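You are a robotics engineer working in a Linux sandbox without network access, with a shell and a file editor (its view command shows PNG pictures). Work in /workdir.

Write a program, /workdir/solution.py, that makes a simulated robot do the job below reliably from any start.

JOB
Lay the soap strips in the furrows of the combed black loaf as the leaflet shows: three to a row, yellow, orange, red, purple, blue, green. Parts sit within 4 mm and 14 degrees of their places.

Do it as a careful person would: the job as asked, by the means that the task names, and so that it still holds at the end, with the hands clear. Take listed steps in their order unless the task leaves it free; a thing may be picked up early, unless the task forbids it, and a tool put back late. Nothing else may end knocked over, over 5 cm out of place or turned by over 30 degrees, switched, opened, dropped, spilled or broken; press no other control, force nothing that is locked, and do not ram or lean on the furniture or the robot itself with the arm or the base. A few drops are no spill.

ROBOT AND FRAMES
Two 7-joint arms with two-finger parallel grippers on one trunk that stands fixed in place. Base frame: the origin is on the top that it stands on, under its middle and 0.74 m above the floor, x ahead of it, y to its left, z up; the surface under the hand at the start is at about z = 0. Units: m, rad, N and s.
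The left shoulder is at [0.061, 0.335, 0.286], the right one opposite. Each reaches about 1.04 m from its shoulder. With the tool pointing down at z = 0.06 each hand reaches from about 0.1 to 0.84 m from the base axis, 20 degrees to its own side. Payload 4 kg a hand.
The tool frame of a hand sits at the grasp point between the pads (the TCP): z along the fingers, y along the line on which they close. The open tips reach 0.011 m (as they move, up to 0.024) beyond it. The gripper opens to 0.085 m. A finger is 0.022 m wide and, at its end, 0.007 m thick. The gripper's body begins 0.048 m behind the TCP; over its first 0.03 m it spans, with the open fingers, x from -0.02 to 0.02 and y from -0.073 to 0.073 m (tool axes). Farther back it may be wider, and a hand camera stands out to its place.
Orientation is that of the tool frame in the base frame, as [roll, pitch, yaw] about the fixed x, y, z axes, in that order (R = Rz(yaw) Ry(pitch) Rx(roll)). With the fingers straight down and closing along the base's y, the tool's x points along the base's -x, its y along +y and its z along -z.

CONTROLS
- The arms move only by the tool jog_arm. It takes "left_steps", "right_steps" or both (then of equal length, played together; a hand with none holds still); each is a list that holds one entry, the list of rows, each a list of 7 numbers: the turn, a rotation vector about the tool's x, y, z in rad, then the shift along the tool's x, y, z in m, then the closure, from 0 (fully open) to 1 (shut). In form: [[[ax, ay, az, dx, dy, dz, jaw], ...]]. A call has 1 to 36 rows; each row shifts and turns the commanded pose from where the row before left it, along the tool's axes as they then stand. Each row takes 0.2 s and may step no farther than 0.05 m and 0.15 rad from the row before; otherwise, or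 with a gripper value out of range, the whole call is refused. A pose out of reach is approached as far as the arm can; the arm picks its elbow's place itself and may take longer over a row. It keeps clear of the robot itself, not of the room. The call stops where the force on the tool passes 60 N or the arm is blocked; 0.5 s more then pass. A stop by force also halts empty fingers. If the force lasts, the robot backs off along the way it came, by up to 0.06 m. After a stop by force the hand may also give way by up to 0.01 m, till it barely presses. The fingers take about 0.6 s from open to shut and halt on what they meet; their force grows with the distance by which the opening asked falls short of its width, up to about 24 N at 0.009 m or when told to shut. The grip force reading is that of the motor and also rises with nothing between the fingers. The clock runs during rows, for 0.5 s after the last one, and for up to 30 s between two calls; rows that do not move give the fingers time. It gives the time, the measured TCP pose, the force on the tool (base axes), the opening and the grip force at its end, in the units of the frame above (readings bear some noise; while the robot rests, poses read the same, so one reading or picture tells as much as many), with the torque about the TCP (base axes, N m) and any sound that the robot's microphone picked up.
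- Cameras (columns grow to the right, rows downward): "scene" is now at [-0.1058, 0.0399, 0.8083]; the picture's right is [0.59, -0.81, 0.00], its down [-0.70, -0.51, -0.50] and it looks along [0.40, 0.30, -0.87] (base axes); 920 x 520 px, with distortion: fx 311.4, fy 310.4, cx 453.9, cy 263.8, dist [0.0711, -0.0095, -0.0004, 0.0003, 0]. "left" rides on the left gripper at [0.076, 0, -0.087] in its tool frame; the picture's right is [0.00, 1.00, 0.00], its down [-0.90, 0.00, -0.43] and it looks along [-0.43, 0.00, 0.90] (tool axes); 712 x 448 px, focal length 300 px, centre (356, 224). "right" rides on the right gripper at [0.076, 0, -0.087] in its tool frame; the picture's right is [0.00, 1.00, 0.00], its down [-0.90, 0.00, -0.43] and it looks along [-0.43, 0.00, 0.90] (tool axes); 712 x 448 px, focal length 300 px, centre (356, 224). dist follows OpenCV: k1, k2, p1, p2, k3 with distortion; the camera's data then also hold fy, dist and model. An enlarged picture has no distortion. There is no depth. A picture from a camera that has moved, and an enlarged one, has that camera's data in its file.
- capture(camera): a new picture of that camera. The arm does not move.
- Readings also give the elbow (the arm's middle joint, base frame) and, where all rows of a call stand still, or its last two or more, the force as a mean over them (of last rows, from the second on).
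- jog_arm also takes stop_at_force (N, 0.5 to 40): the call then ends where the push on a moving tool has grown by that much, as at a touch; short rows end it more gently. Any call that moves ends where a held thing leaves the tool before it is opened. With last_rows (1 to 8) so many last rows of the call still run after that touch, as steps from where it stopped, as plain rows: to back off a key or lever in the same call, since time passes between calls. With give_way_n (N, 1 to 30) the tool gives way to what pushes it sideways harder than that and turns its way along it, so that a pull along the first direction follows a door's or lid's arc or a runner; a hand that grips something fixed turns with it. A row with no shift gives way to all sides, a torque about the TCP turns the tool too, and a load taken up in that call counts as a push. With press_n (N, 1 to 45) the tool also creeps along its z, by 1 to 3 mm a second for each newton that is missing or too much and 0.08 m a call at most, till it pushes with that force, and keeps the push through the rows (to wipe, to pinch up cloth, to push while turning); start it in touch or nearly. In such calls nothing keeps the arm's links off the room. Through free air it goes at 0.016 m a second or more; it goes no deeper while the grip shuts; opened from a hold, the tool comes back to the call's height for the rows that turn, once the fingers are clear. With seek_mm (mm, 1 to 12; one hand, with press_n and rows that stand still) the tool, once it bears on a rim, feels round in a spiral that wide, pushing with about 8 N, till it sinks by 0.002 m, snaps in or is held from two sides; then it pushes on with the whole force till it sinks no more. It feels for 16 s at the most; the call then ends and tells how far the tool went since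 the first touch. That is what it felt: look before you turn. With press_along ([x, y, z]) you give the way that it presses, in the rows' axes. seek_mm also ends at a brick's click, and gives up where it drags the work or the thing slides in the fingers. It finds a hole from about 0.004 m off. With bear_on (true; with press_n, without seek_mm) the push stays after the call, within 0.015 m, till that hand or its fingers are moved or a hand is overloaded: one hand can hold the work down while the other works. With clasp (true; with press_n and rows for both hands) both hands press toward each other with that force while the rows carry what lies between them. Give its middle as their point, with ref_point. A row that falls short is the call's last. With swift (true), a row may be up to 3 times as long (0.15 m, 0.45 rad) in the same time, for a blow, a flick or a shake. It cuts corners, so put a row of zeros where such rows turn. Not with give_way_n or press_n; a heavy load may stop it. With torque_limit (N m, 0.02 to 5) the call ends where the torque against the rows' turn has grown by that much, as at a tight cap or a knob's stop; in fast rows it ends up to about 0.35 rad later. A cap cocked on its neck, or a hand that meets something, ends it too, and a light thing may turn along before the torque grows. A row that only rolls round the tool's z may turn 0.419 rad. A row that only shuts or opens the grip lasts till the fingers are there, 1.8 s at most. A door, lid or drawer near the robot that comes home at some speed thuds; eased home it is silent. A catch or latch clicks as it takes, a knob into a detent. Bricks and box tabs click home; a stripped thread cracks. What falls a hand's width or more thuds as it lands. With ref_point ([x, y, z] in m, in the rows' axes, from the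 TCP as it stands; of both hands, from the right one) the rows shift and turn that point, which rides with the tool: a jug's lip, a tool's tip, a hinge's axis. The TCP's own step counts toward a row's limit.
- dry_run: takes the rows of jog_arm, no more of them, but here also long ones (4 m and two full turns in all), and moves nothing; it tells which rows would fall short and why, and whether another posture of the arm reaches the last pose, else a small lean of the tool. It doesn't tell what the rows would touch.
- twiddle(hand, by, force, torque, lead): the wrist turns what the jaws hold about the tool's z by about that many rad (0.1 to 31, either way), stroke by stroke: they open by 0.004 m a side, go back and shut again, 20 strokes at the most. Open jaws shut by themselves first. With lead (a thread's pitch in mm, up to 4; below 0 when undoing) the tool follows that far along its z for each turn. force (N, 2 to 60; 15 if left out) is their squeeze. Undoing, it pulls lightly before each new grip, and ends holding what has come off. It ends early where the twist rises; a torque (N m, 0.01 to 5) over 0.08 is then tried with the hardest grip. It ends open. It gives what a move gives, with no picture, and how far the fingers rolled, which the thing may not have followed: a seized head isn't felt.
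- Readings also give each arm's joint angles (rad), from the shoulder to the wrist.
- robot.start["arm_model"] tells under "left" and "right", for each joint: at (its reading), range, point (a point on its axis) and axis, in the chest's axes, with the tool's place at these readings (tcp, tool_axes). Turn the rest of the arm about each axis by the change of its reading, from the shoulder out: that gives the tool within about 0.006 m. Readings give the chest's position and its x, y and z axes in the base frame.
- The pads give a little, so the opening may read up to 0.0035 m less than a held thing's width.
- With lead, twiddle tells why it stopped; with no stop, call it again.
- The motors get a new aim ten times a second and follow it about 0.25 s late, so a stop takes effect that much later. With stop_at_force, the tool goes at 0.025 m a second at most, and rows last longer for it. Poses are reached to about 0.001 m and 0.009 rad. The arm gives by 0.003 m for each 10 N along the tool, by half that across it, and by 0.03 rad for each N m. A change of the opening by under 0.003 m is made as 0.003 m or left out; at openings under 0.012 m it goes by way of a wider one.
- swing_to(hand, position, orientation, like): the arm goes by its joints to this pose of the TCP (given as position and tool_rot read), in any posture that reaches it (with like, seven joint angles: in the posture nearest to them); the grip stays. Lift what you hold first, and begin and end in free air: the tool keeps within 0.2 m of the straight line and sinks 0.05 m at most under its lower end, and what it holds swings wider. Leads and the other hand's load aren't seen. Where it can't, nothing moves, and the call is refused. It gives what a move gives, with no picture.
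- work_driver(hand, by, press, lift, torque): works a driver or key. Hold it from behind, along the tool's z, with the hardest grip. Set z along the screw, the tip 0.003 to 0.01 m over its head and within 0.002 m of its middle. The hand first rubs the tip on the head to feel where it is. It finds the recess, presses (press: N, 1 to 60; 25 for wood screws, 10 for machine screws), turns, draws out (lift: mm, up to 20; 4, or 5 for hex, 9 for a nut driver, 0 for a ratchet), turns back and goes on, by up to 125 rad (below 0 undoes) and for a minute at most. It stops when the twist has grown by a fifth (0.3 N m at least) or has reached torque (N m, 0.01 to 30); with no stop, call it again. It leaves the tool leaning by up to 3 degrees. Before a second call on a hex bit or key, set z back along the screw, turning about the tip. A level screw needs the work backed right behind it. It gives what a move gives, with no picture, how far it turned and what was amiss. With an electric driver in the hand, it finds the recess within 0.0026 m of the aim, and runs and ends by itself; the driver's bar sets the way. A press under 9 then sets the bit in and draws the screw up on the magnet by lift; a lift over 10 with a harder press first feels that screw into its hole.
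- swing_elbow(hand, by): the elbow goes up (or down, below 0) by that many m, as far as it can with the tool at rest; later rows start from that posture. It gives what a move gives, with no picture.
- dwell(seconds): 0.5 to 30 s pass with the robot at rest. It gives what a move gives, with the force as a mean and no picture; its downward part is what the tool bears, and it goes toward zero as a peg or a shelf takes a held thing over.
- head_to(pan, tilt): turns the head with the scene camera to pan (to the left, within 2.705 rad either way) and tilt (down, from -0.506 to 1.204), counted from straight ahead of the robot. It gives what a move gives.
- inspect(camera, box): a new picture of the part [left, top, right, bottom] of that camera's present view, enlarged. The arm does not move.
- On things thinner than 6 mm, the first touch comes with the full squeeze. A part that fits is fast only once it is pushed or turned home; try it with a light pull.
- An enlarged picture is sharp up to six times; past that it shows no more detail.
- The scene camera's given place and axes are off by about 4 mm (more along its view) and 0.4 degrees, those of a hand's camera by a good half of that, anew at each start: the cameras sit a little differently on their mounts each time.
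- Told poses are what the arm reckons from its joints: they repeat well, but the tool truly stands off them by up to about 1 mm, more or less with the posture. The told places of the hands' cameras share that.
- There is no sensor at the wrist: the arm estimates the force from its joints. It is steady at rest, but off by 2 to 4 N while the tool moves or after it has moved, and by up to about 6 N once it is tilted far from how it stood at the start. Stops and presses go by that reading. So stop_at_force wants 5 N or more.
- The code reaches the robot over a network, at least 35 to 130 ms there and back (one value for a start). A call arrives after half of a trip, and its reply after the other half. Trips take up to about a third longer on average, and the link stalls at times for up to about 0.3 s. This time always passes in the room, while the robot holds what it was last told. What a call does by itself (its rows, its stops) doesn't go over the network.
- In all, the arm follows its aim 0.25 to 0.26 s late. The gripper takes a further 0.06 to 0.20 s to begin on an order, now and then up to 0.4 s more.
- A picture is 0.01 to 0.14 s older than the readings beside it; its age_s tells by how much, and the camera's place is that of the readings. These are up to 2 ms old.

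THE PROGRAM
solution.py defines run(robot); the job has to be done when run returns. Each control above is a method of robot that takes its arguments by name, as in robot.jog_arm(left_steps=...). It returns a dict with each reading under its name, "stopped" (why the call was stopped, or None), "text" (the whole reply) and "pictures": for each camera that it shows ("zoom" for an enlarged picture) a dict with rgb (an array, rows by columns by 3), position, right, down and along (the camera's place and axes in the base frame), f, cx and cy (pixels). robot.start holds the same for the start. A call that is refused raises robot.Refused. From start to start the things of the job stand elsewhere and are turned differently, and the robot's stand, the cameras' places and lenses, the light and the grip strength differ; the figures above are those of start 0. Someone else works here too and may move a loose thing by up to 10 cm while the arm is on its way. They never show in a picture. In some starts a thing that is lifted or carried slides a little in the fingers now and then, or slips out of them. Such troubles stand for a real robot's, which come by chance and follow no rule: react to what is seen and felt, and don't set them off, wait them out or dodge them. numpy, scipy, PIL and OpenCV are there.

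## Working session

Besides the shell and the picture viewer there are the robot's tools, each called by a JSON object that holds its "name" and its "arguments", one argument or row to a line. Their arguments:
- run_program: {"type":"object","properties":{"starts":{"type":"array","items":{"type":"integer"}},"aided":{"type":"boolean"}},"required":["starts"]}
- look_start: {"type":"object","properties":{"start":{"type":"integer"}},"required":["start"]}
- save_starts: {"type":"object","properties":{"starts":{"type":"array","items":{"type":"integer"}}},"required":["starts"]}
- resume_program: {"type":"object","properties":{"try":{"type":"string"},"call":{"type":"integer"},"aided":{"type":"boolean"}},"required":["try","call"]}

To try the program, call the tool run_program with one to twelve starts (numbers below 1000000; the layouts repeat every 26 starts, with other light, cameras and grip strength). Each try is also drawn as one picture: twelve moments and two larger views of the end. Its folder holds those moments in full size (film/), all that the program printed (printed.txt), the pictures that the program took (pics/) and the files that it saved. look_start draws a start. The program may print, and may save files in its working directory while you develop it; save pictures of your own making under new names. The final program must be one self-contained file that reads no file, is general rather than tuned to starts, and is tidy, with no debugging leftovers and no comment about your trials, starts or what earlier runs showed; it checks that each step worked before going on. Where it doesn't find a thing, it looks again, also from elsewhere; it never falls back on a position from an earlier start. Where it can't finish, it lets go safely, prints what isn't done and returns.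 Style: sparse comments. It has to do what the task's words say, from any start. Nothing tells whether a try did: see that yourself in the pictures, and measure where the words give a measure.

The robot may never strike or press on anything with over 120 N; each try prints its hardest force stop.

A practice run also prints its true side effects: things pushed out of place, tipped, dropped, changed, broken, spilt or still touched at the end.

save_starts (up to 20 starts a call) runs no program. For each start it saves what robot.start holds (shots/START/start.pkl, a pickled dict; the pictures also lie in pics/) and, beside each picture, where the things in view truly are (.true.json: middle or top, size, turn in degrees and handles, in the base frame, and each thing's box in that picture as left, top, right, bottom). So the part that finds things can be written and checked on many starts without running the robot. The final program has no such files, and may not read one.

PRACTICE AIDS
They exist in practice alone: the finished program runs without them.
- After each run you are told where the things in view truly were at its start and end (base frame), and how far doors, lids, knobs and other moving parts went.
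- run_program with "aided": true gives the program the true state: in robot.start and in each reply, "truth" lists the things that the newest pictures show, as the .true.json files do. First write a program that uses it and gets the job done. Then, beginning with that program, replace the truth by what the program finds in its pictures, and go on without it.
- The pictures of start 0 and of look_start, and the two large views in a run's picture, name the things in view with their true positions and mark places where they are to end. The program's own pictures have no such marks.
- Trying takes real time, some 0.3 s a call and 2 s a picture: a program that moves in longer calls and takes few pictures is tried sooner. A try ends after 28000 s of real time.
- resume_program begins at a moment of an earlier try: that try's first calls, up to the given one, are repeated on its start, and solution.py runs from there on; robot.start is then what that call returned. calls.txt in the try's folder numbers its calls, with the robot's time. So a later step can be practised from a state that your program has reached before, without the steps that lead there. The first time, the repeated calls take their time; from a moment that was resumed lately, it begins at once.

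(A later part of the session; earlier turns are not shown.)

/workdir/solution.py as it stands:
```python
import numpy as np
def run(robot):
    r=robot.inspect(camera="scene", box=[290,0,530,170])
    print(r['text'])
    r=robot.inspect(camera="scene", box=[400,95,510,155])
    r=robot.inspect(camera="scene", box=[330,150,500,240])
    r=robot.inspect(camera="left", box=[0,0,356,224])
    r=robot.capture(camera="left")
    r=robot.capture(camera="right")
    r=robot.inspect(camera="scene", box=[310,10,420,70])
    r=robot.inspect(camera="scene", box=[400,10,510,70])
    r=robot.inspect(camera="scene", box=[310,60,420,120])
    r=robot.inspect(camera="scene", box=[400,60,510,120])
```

View /workdir/runs/003_start2/film.png

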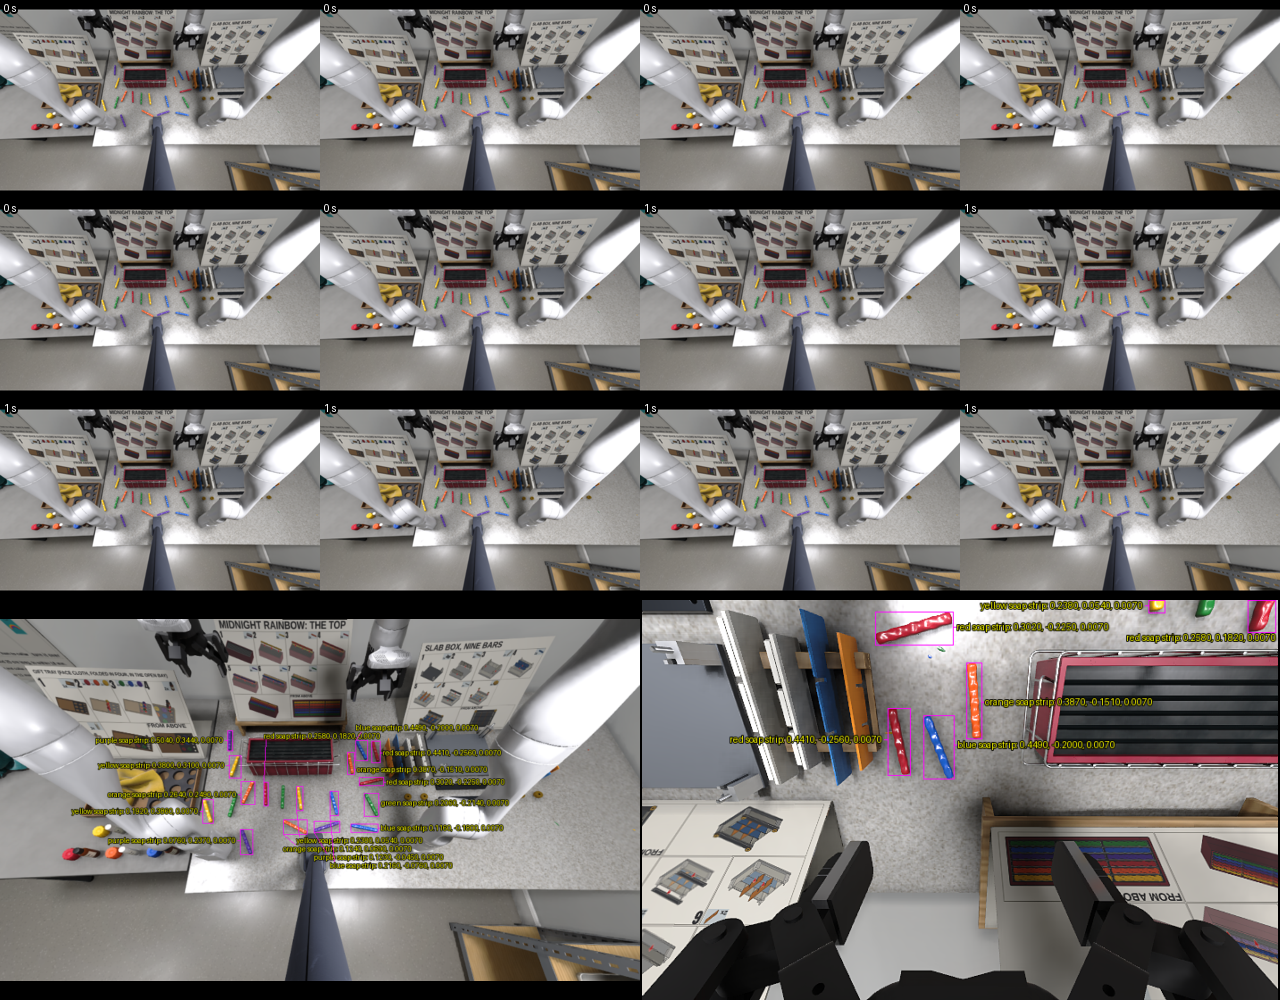

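View /workdir/runs/003_start2/pics/001_zoom.png

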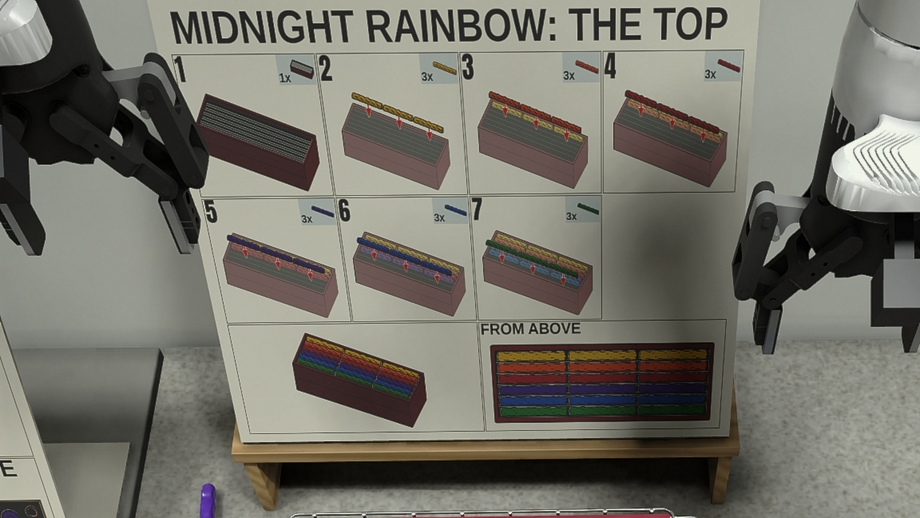

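View /workdir/runs/003_start2/pics/002_zoom.png

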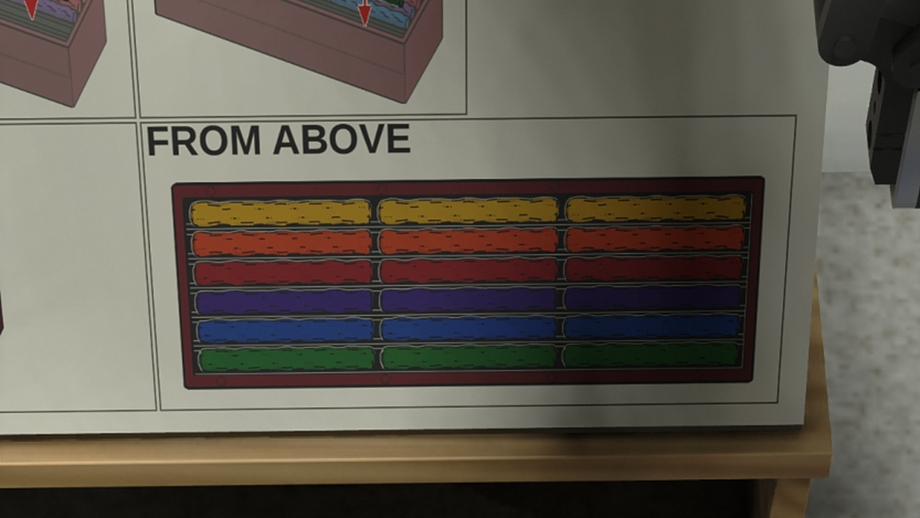

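View /workdir/runs/003_start2/pics/003_zoom.png

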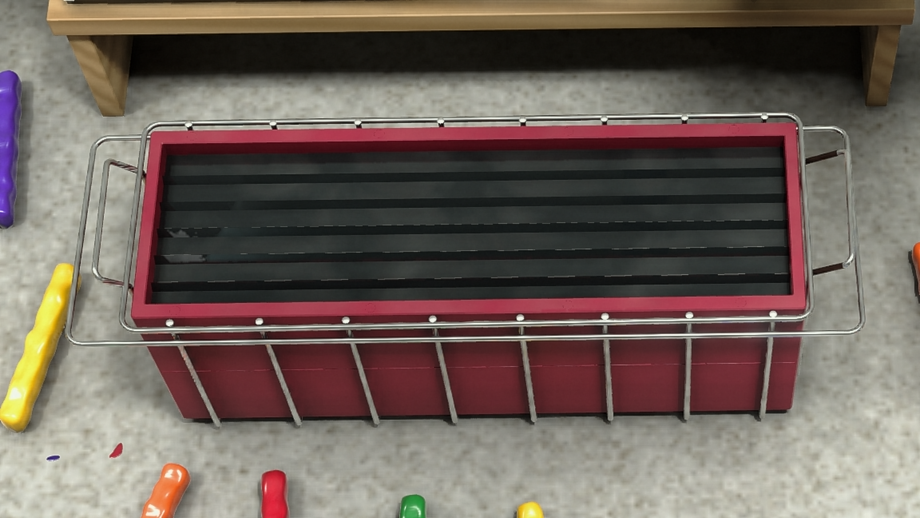

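View /workdir/runs/003_start2/pics/004_zoom.png

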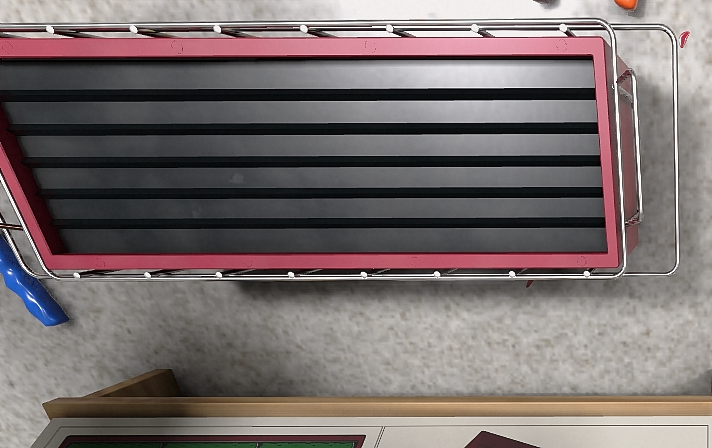

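View /workdir/v/sc6.png

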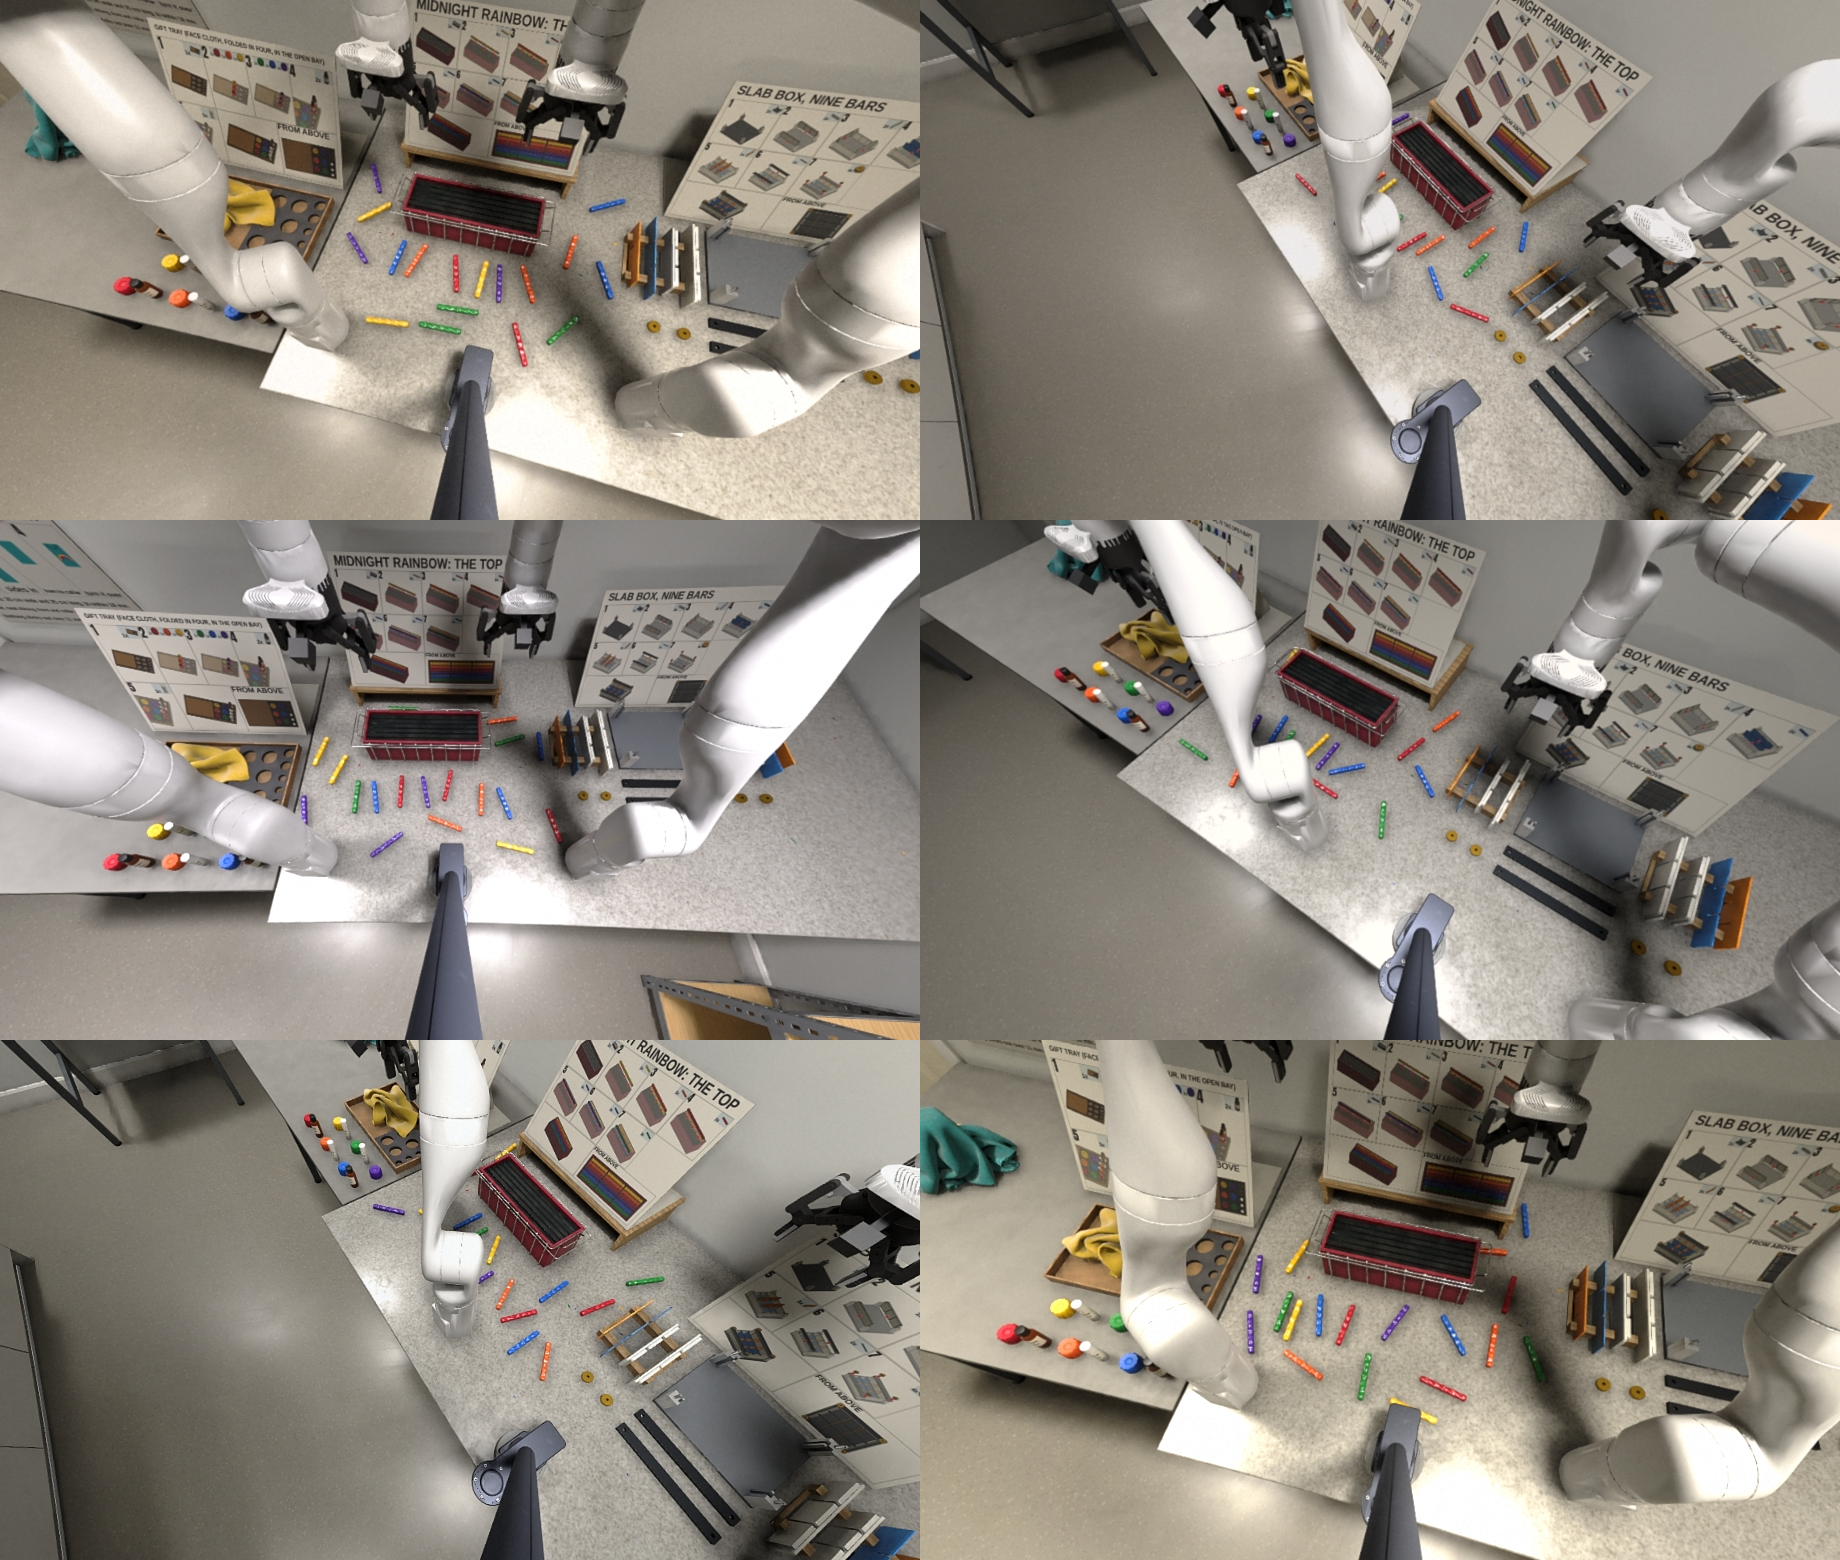

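```bash
cd /workdir; cat > geo.py <<'E'
import numpy as np, cv2, json, pickle
def load(path):
    p=json.load(open(path+'.json'))
    p={k:(np.array(v) if isinstance(v,list) else v) for k,v in p.items()}
    p['rgb']=cv2.imread(path+'.png')[:,:,::-1].copy()
    return p
def proj(p,P):
    P=np.asarray(P,float); d=P-p['position']
    z=d@p['along']; x=d@p['right']/z; y=d@p['down']/z
    if 'dist' in p and p['dist'] is not None:
        k1,k2,p1,p2,k3=p['dist']; r2=x*x+y*y; g=1+k1*r2+k2*r2*r2+k3*r2**3
        x,y=x*g+2*p1*x*y+p2*(r2+2*x*x),y*g+p1*(r2+2*y*y)+2*p2*x*y
    return np.stack([p['f']*x+p['cx'],p.get('fy',p['f'])*y+p['cy']],-1)
def ray(p,uv):
    uv=np.asarray(uv,float)
    x=(uv[...,0]-p['cx'])/p['f']; y=(uv[...,1]-p['cy'])/p.get('fy',p['f'])
    if 'dist' in p:
        n=cv2.undistortPoints(np.stack([x,y],-1).reshape(-1,1,2),np.eye(3),np.array(p['dist'],float)).reshape(uv.shape); x,y=n[...,0],n[...,1]
    return x[...,None]*p['right']+y[...,None]*p['down']+p['along']
def onz(p,uv,z):
    d=ray(p,uv); return p['position']+d*((z-p['position'][2])/d[...,2])[...,None]
def ortho(p,x0,x1,y0,y1,z,res):
    xs=np.arange(x1,x0,-res); ys=np.arange(y1,y0,-res)
    X,Y=np.meshgrid(xs,ys,indexing='ij'); P=np.stack([X,Y,np.full_like(X,z)],-1)
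    uv=proj(p,P).astype(np.float32)
    return cv2.remap(p['rgb'],uv[...,0],uv[...,1],cv2.INTER_LINEAR)
def tri(ps,uvs):
    A=np.zeros((3,3));b=np.zeros(3)
    for p,uv in zip(ps,uvs):
        d=ray(p,uv);d/=np.linalg.norm(d);M=np.eye(3)-np.outer(d,d);A+=M;b+=M@p['position']
    X=np.linalg.solve(A,b)
    return X,[proj(p,X)-uv for p,uv in zip(ps,uvs)]
E
python - <<'E'
from geo import *
ims=[]
for s in range(26):
    p=load(f'shots/{s}/pics/000_scene')
    T=json.load(open(f'shots/{s}/pics/000_scene.true.json'))['things']
    P=np.array([t['centre'] for t in T]); yc=(P[:,1].min()+P[:,1].max())/2
    im=ortho(p,-0.05,0.75,yc-0.45,yc+0.45,0.007,0.002).copy()
    for t in T:
        cv2.circle(im,(int((yc+0.45-t['centre'][1])/0.002),int((0.75-t['centre'][0])/0.002)),3,(255,255,255),1)
    cv2.putText(im,f'{s} yc={yc:.2f}',(5,20),0,0.6,(255,0,255),2)
    ims.append(im[:400,:450])
ims+= [np.zeros_like(ims[0])]*10
for k in range(0,26,12):
    W=np.vstack([np.hstack(ims[k+4*i:k+4*i+4]) for i in range(3)])
    cv2.imwrite(f'v/or{k}.png',W[:,:,::-1])
E
```

```text
(no output)
```

View /workdir/v/or12.png

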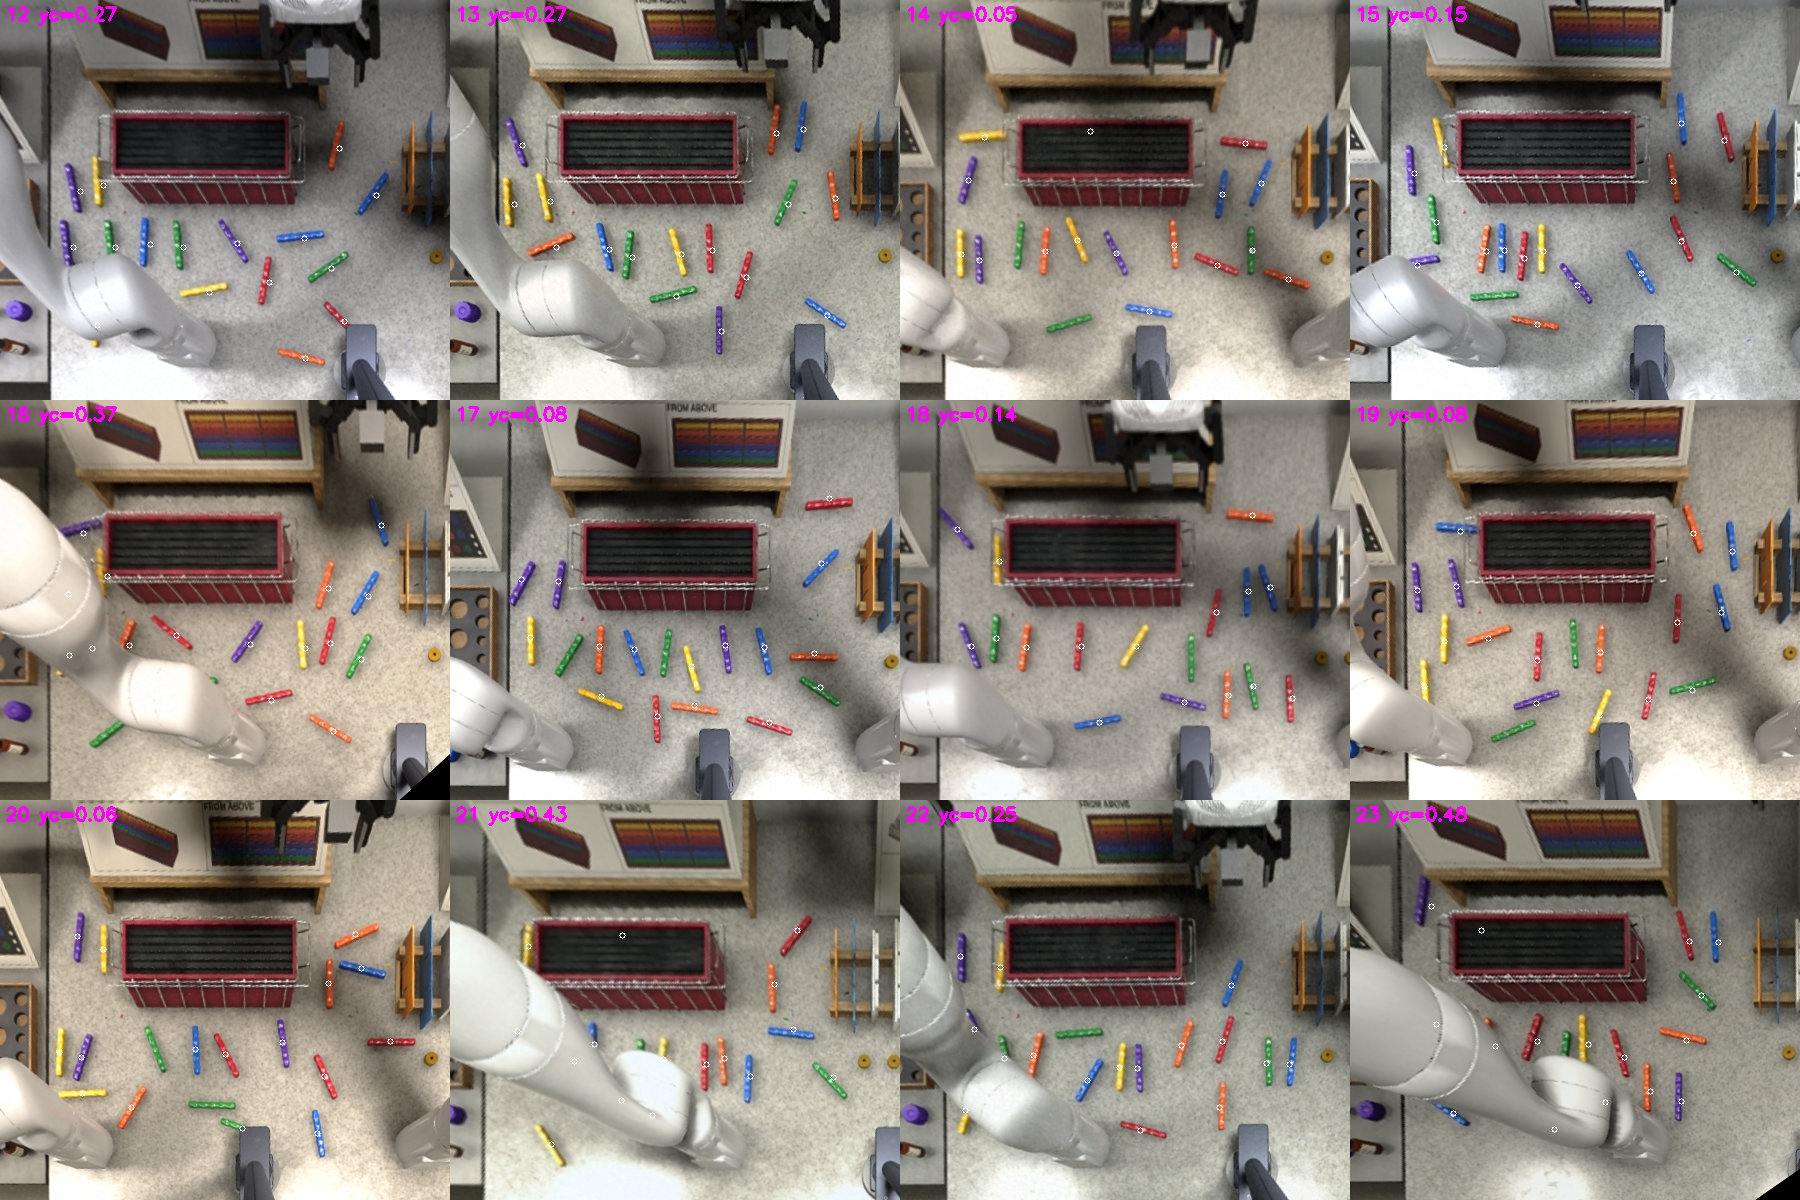

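```bash
cd /workdir; cat > mv.py <<'E'
import numpy as np
from scipy.spatial.transform import Rotation as Rot
R0=np.diag([-1.,1.,-1.])
def down(yaw=0,pitch=0,roll=0):
    return Rot.from_euler('z',yaw).as_matrix()@Rot.from_euler('y',pitch).as_matrix()@Rot.from_euler('x',roll).as_matrix()@R0
class A:
    def __init__(s,robot):
        s.r=robot; s.last=robot.start; s.jaw={'left':0,'right':0}
    def pose(s,h):
        return np.array(s.last[h+'_position']),Rot.from_euler('xyz',s.last[h+'_tool_rot']).as_matrix()
    def rows(s,h,p,R,jaw,step=0.04):
        p0,Ra=s.pose(h); p=np.array(p,float)
        if R is None: R=Ra
        rv=Rot.from_matrix(Ra.T@R).as_rotvec()
        n=max(1,int(np.ceil(max(np.linalg.norm(p-p0)/step,np.linalg.norm(rv)/0.14))))
        out=[];Rc=Ra
        for i in range(n):
            out.append([*map(float,rv/n),*map(float,Rc.T@(p-p0)/n),jaw]); Rc=Rc@Rot.from_rotvec(rv/n).as_matrix()
        return out
    def go(s,h,p,R=None,jaw=None,step=0.04,hold=0,**k):
        if jaw is not None: s.jaw[h]=jaw
        rows=s.rows(h,p,R,s.jaw[h],step)+[[0,0,0,0,0,0,s.jaw[h]]]*hold
        for i in range(0,len(rows),36):
            s.last=s.r.jog_arm(**{h+'_steps':[rows[i:i+36]]},**k)
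        q,Q=s.pose(h)
        print('go',h,np.round(p,4),'err',np.round((q-p)*1000,1),'rot',None if R is None else np.round(Rot.from_matrix(Q@R.T).as_rotvec(),4),'w',s.last[h+'_grip_width'],'F',s.last[h+'_ft_force'],s.last[h+'_finger_force'],s.last['stopped'],list(s.last.get('pictures',{})),s.last['clock'])
        return s.last
E
cat mv.py > solution.py; cat >> solution.py <<'E'
def run(robot):
    a=A(robot)
    r=a.go('right',[0.40,-0.3,0.3],down())
    print(r['text'])
    for p,R in [([0.40,0.08,0.25],down()),([0.40,0.08,0.16],down()),([0.40,0.19,0.16],down()),([0.40,-0.03,0.16],down()),([0.33,0.08,0.16],down()),([0.39,0.08,0.2],down(0,0.44)),
                ([0.39,0.19,0.16],down(np.pi/2)),([0.39,0.19,0.13],down(np.pi/2)),([0.39,0.08,0.16],down(np.pi/2)),([0.39,0.08,0.2],down(0)),([0.39,-0.03,0.14],down(-np.pi/2)),([0.3,0.054,0.2],down(0)),([0.238,0.054,0.06],down(0))]:
        a.go('left',p,R)
        robot.capture(camera='left')
        robot.inspect(camera='left',box=[178,0,534,224])
    print(a.last['text'])
    print(robot.dry_run(left_steps=[[[0,0,0,0.3,0,0,0],[0,0,3,0,0,0,0]]]))
E
```

```text
(no output)
```

{"name": "run_program", "arguments": {
  "starts": [2],
  "aided": true
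}}

```text
start 2: the program ran to its end; ended at 35 s after 41 calls; force stops 0; side effects: none; picture: runs/005_start2/film.png
truly, at the start (base frame, m): yellow soap strip middle [0.238, 0.054, 0.007], turned 8.0 degrees; yellow soap strip middle [0.192, 0.386, 0.007], turned -157.0 degrees; yellow soap strip middle [0.38, 0.31, 0.007], turned -12.0 degrees; orange soap strip middle [0.264, 0.249, 0.007], turned 161.0 degrees; orange soap strip middle [0.124, 0.069, 0.007], turned -119.0 degrees; orange soap strip middle [0.387, -0.151, 0.007], turned 6.0 degrees; red soap strip middle [0.302, -0.225, 0.007], turned 104.0 degrees; red soap strip middle [0.258, 0.182, 0.007], turned 5.0 degrees; red soap strip middle [0.441, -0.256, 0.007], turned -173.0 degrees; purple soap strip middle [0.076, 0.237, 0.007], turned -155.0 degrees; purple soap strip middle [0.504, 0.344, 0.007], turned 4.0 degrees; purple soap strip middle [0.123, -0.045, 0.007], turned 108.0 degrees; blue soap strip middle [0.216, -0.076, 0.007], turned 12.0 degrees; blue soap strip middle [0.116, -0.18, 0.007], turned -103.0 degrees; blue soap strip middle [0.449, -0.2, 0.007], turned 20.0 degrees; green soap strip middle [0.206, -0.214, 0.007], turned -159.0 degrees
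truly, at the end (base frame, m): yellow soap strip middle [0.238, 0.054, 0.007], turned 8.0 degrees; yellow soap strip middle [0.192, 0.386, 0.007], turned -157.0 degrees; yellow soap strip middle [0.38, 0.31, 0.007], turned -12.0 degrees; orange soap strip middle [0.264, 0.249, 0.007], turned 161.0 degrees; orange soap strip middle [0.124, 0.069, 0.007], turned -119.0 degrees; orange soap strip middle [0.387, -0.151, 0.007], turned 6.0 degrees; red soap strip middle [0.302, -0.225, 0.007], turned 104.0 degrees; red soap strip middle [0.258, 0.182, 0.007], turned 5.0 degrees; red soap strip middle [0.441, -0.256, 0.007], turned -173.0 degrees; purple soap strip middle [0.076, 0.237, 0.007], turned -155.0 degrees; purple soap strip middle [0.504, 0.344, 0.007], turned 4.0 degrees; purple soap strip middle [0.123, -0.045, 0.007], turned 108.0 degrees; blue soap strip middle [0.216, -0.076, 0.007], turned 12.0 degrees; blue soap strip middle [0.116, -0.18, 0.007], turned -103.0 degrees; blue soap strip middle [0.449, -0.2, 0.007], turned 20.0 degrees; green soap strip middle [0.206, -0.214, 0.007], turned -159.0 degrees
posture reaches the last pose from here; it does with the tool turned by [-0.157, -0.209, 0.0] rad about the base axes)", 'truth': [{'name': 'yellow soap strip', 'centre': [0.238, 0.054, 0.007], 'size': [0.095, 0.013, 0.015], 'yaw': 8.0, 'tilt': 0, 'foot_top_z': [0.0, 0.015]}, {'name': 'yellow soap strip', 'centre': [0.192, 0.386, 0.007], 'size': [0.095, 0.013, 0.015], 'yaw': -157.0, 'tilt': 0, 'foot_top_z': [0.0, 0.015]}, {'name': 'yellow soap strip', 'centre': [0.38, 0.31, 0.007], 'size': [0.095, 0.013, 0.015], 'yaw': -12.0, 'tilt': 0, 'foot_top_z': [0.0, 0.015]}, {'name': 'orange soap strip', 'centre': [0.264, 0.249, 0.007], 'size': [0.095, 0.013, 0.015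], 'yaw': 161.0, 'tilt': 0, 'foot_top_z': [0.0, 0.015]}, {'name': 'orange soap strip', 'centre': [0.124, 0.069, 0.007], 'size': [0.095, 0.013, 0.015], 'yaw': -119.0, 'tilt': 0, 'foot_top_z': [0.0, 0.015]}, {'name': 'orange soap strip', 'centre': [0.387, -0.151, 0.007], 'size': [0.095, 0.013, 0.015], 'yaw': 6.0, 'tilt': 0, 'foot_top_z': [0.0, 0.015]}, {'name': 'red soap strip', 'centre': [0.302, -0.225, 0.007], 'size': [0.095, 0.013, 0.015], 'yaw': 104.0, 'tilt': 0, 'foot_top_z': [0.0, 0.015]}, {'name': 'red soap strip', 'centre': [0.258, 0.182, 0.007], 'size': [0.095, 0.013, 0.015], 'yaw': 5.0, 'tilt': 0, 'foot_top_z': [0.0, 0.015]}, {'name': 'red soap strip', 'centre': [0.441, -0.256, 0.007], 'size': [0.095, 0.013, 0.015], 'yaw': -173.0, 'tilt': 0, 'foot_top_z': [0.0, 0.015]}, {'name': 'purple soap strip', 'centre': [0.076, 0.237, 0.007], 'size': [0.095, 0.013, 0.015], 'yaw': -155.0, 'tilt': 0, 'foot_top_z': [0.0, 0.015]}, {'name': 'purple soap strip', 'centre': [0.504, 0.344, 0.007], 'size': [0.095, 0.013, 0.015], 'yaw': 4.0, 'tilt': 0, 'foot_top_z': [0.0, 0.015]}, {'name': 'purple soap strip', 'centre': [0.123, -0.045, 0.007], 'size': [0.095, 0.013, 0.015], 'yaw': 108.0, 'tilt': 0, 'foot_top_z': [0.0, 0.015]}, {'name': 'blue soap strip', 'centre': [0.216, -0.076, 0.007], 'size': [0.095, 0.013, 0.015], 'yaw': 12.0, 'tilt': 0, 'foot_top_z': [0.0, 0.015]}, {'name': 'blue soap strip', 'centre': [0.116, -0.18, 0.007], 'size': [0.095, 0.013, 0.015], 'yaw': -103.0, 'tilt': 0, 'foot_top_z': [0.0, 0.015]}, {'name': 'blue soap strip', 'centre': [0.449, -0.2, 0.007], 'size': [0.095, 0.013, 0.015], 'yaw': 20.0, 'tilt': 0, 'foot_top_z': [0.0, 0.015]}, {'name': 'green soap strip', 'centre': [0.206, -0.214, 0.007], 'size': [0.095, 0.013, 0.015], 'yaw': -159.0, 'tilt': 0, 'foot_top_z':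 [0.0, 0.015]}], 'pictures': {}}
```

```bash
cd /workdir; cut -c1-420 runs/005_start2/printed.txt; ls runs/005_start2/pics/*.png | xargs -n1 basename | tr '\n' ' '
cat > mont.py <<'E'
import sys,cv2,numpy as np
def mont(files,out,cols,scale=1.0):
    ims=[cv2.imread(f) if isinstance(f,str) else f for f in files]
    h,w=ims[0].shape[:2]; h=int(h*scale);w=int(w*scale)
    ims=[cv2.resize(i,(w,h),interpolation=cv2.INTER_AREA) for i in ims]
    for i,f in zip(ims,files):
        if isinstance(f,str): cv2.putText(i,f.split('/')[-1][:-4],(4,14),0,0.45,(255,0,255),1)
    while len(ims)%cols: ims.append(np.zeros_like(ims[0]))
    cv2.imwrite(out,np.vstack([np.hstack(ims[i:i+cols]) for i in range(0,len(ims),cols)]))
if __name__=='__main__': mont(sys.argv[4:],sys.argv[1],int(sys.argv[2]),float(sys.argv[3]))
E
```

```text
go right [ 0.4 -0.3  0.3] err [ 0.3  0.5 -0.1] rot [-0.0006  0.     -0.0006] w 0.0853 F [-0.3, 0.1, -1.4] 0.0 None [] 2.2
clock: 2.2
left_position: [0.463, 0.2837, 0.3457]
left_tool_rot: [-3.141, 0.0, 3.14]
left_ft_force: [-0.2, 0.0, -0.2]
left_moment: [-0.01, -0.04, -0.02]
left_grip_width: 0.0853
left_finger_force: 0.2
left_joint angles: [-0.689, 0.496, -1.297, 1.449, 0.475, 1.55, 2.56]
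left_elbow: [0.2041, 0.461, 0.6589]
right_position: [0.4003, -0.2995, 0.2999]
right_tool_rot: [-3.141, 0.0, 3.141]
right_ft_force: [-0.3, 0.1, -1.4]
right_moment: [0.08, 0.03, 0.05]
right_grip_width: 0.0853
right_finger_force: 0.0
right_joint angles: [-0.572, 0.157, -0.757, 1.759, 0.113, 1.269, 2.93]
right_elbow: [0.1081, -0.369, 0.702]
right joints allow a turn about the tool's z of: [6.109, -0.175]
chest position: [0.0002, 0.0001, 0.2858]
chest axes: [[1.0, 0.0, 0.0], [0.0, 1.0, 0.0], [0.0, 0.0, 1.0]]
head pan, tilt: [-0.016, 1.183]
go left [0.4  0.08 0.25] err [-0.4  0.1  0.2] rot [-0.0006  0.     -0.0016] w 0.0853 F [2.1, 1.4, -1.1] 0.1 None [] 4.7
go left [0.4  0.08 0.16] err [-0.1  0.1 -0.5] rot [ 0.0016  0.002  -0.0016] w 0.0853 F [0.9, 0.7, 1.0] 0.1 None [] 6.3
go left [0.4  0.19 0.16] err [ 0.2 -0.6  0.1] rot [-0.0006  0.     -0.0016] w 0.0853 F [0.2, 0.8, 1.6] 0.2 None [] 8.5
go left [ 0.4  -0.03  0.16] err [ 1.   0.6 -0.4] rot [ 0.0036 -0.005   0.0086] w 0.0853 F [-0.1, 2.6, -0.8] 0.0 None [] 11.3
go left [0.33 0.08 0.16] err [ 0.4 -0.5  0.3] rot [-0.0016  0.     -0.0076] w 0.0853 F [1.1, 0.9, 0.3] 0.1 None [] 13.8
go left [0.39 0.08 0.2 ] err [-0.4 -0.3 -0.4] rot [-0.0069  0.      0.0016] w 0.0853 F [2.3, 1.0, 1.3] 0.1 None [] 15.5
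go left [0.39 0.19 0.16] err [0.2 0.7 1.6] rot [ 0.005  -0.0016  0.0078] w 0.0853 F [0.9, 1.0, -0.6] 0.0 None [] 18.8
go left [0.39 0.19 0.13] err [-0.5 -0.4 -1.2] rot [-0.002   0.0066 -0.0032] w 0.0853 F [1.7, 2.1, 2.0] 0.1 None [] 19.9
go left [0.39 0.08 0.16] err [-0.2  1.1  0.3] rot [ 0.003  -0.0036 -0.0012] w 0.0853 F [1.9, 2.4, 0.6] 0.0 None [] 22.2
go left [0.39 0.08 0.2 ] err [ 0.2 -0.1  0.3] rot [-0.0036 -0.002   0.0004] w 0.0853 F [2.1, 1.2, 0.5] 0.0 None [] 25.6
go left [ 0.39 -0.03  0.14] err [ 0.2  0.3 -0.5] rot [ 0.005   0.0036 -0.0018] w 0.0853 F [1.2, 2.9, 1.2] 0.0 None [] 28.9
go left [0.3   0.054 0.2  ] err [-0.3 -0.6 -0.7] rot [-0.0036  0.     -0.0006] w 0.0853 F [0.8, 1.1, 1.5] 0.1 None [] 33.0
go left [0.238 0.054 0.06 ] err [-0.6  0.  -0.5] rot [0.0036 0.001  0.0016] w 0.0853 F [0.7, 1.8, -0.2] 0.0 None [] 34.8
clock: 34.8
left_position: [0.2374, 0.054, 0.0595]
left_tool_rot: [3.138, -0.001, -3.14]
left_ft_force: [0.7, 1.8, -0.2]
left_moment: [-0.39, 0.08, -0.01]
left_grip_width: 0.0853
left_finger_force: 0.0
left_joint angles: [0.358, 0.714, -0.913, 2.201, 0.939, 0.696, 1.196]
left_elbow: [0.317, 0.242, 0.6069]
right_position: [0.4003, -0.2995, 0.2999]
right_tool_rot: [-3.141, 0.0, 3.141]
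right_ft_force: [-0.3, 0.1, -1.4]
right_moment: [0.09, 0.05, 0.06]
right_grip_width: 0.0853
right_finger_force: 0.1
right_joint angles: [-0.572, 0.157, -0.757, 1.759, 0.113, 1.269, 2.93]
right_elbow: [0.1081, -0.369, 0.702]
left joints allow a turn about the tool's z of: [2.269, -6.283]
chest position: [0.0002, 0.0001, 0.2858]
chest axes: [[1.0, 0.0, 0.0], [0.0, 1.0, 0.0], [0.0, 0.0, 1.0]]
head pan, tilt: [-0.016, 1.183]
{'stopped': None, 'text': "left hand would fall short: row 1, 2 (row 1: the arm would meet the robot's body; short by 0.125 m and 0.0 rad; no clear posture reaches the last pose from here; it does with the tool turned by [-0.157, -0.209, 0.0] rad about the base axes)", 'left hand would fall short': "row 1, 2 (row 1: the arm would meet the robot's body; short by 0.125 m and 0.0 rad; no clear posture reaches the last p
000_left.png 000_right.png 000_scene.png 003_left.png 004_zoom.png 007_left.png 008_zoom.png 010_left.png 011_zoom.png 014_left.png 015_zoom.png 017_left.png 018_zoom.png 020_left.png 021_zoom.png 024_left.png 025_zoom.png 027_left.png 028_zoom.png 030_left.png 031_zoom.png 034_left.png 035_zoom.png 037_left.png 038_zoom.png 041_left.png 042_zoom.png 044_left.png 045_zoom.png 
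```

```bash
cd /workdir; python mont.py v/m.png 3 0.9 runs/005_start2/pics/0{03,07,10,14,17,20,24,27,30,37,41,44}_left.png
```

```text
(no output)
```

View /workdir/v/m.png

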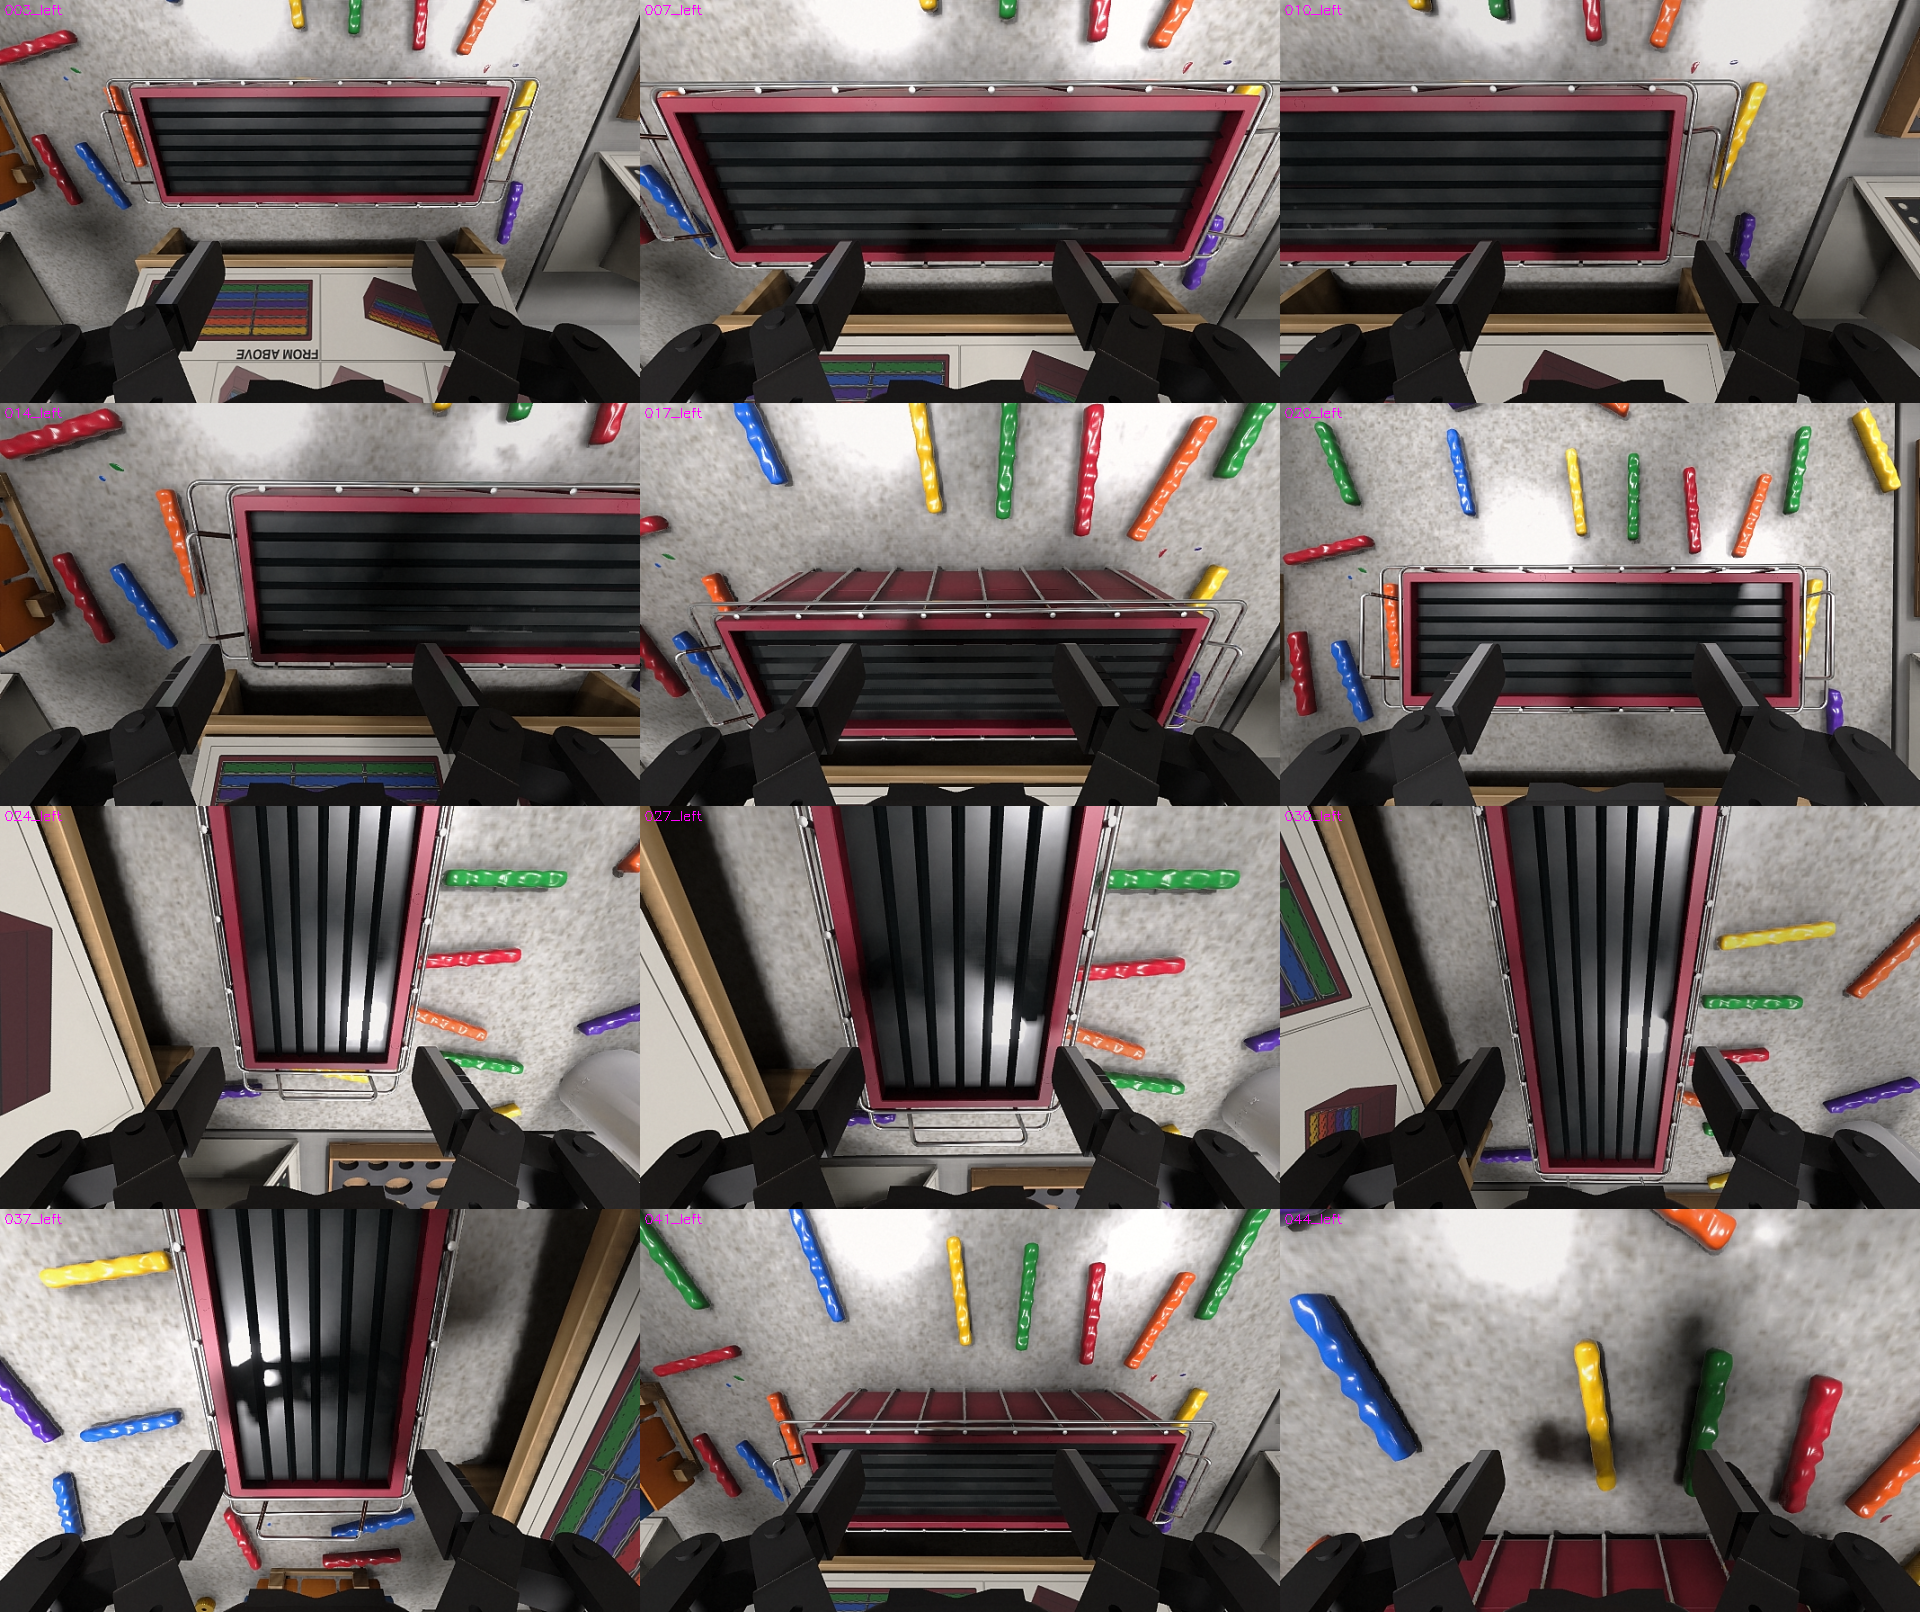

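```bash
cd /workdir; python - <<'E'
from geo import *
from mont import mont
D='runs/005_start2/pics/'
ims=[]
p=load(D+'027_left'); a=p['rgb'][250:380,230:480]; a=(255*(a/255.)**0.55).astype(np.uint8); ims.append(cv2.resize(a,None,fx=4,fy=4,interpolation=cv2.INTER_CUBIC)[:,:,::-1])
p=load(D+'037_left'); a=p['rgb'][250:380,230:480]; a=(255*(a/255.)**0.55).astype(np.uint8); ims.append(cv2.resize(a,None,fx=4,fy=4,interpolation=cv2.INTER_CUBIC)[:,:,::-1])
p=load(D+'045_zoom'); ims.append(p['rgb'][:,:,::-1])
p=load(D+'011_zoom'); a=p['rgb'];a=(255*(a/255.)**0.55).astype(np.uint8);ims.append(a[:,:,::-1])
mont(ims,'v/m.png',2,0.9)
E
```

```text
(no output)
```

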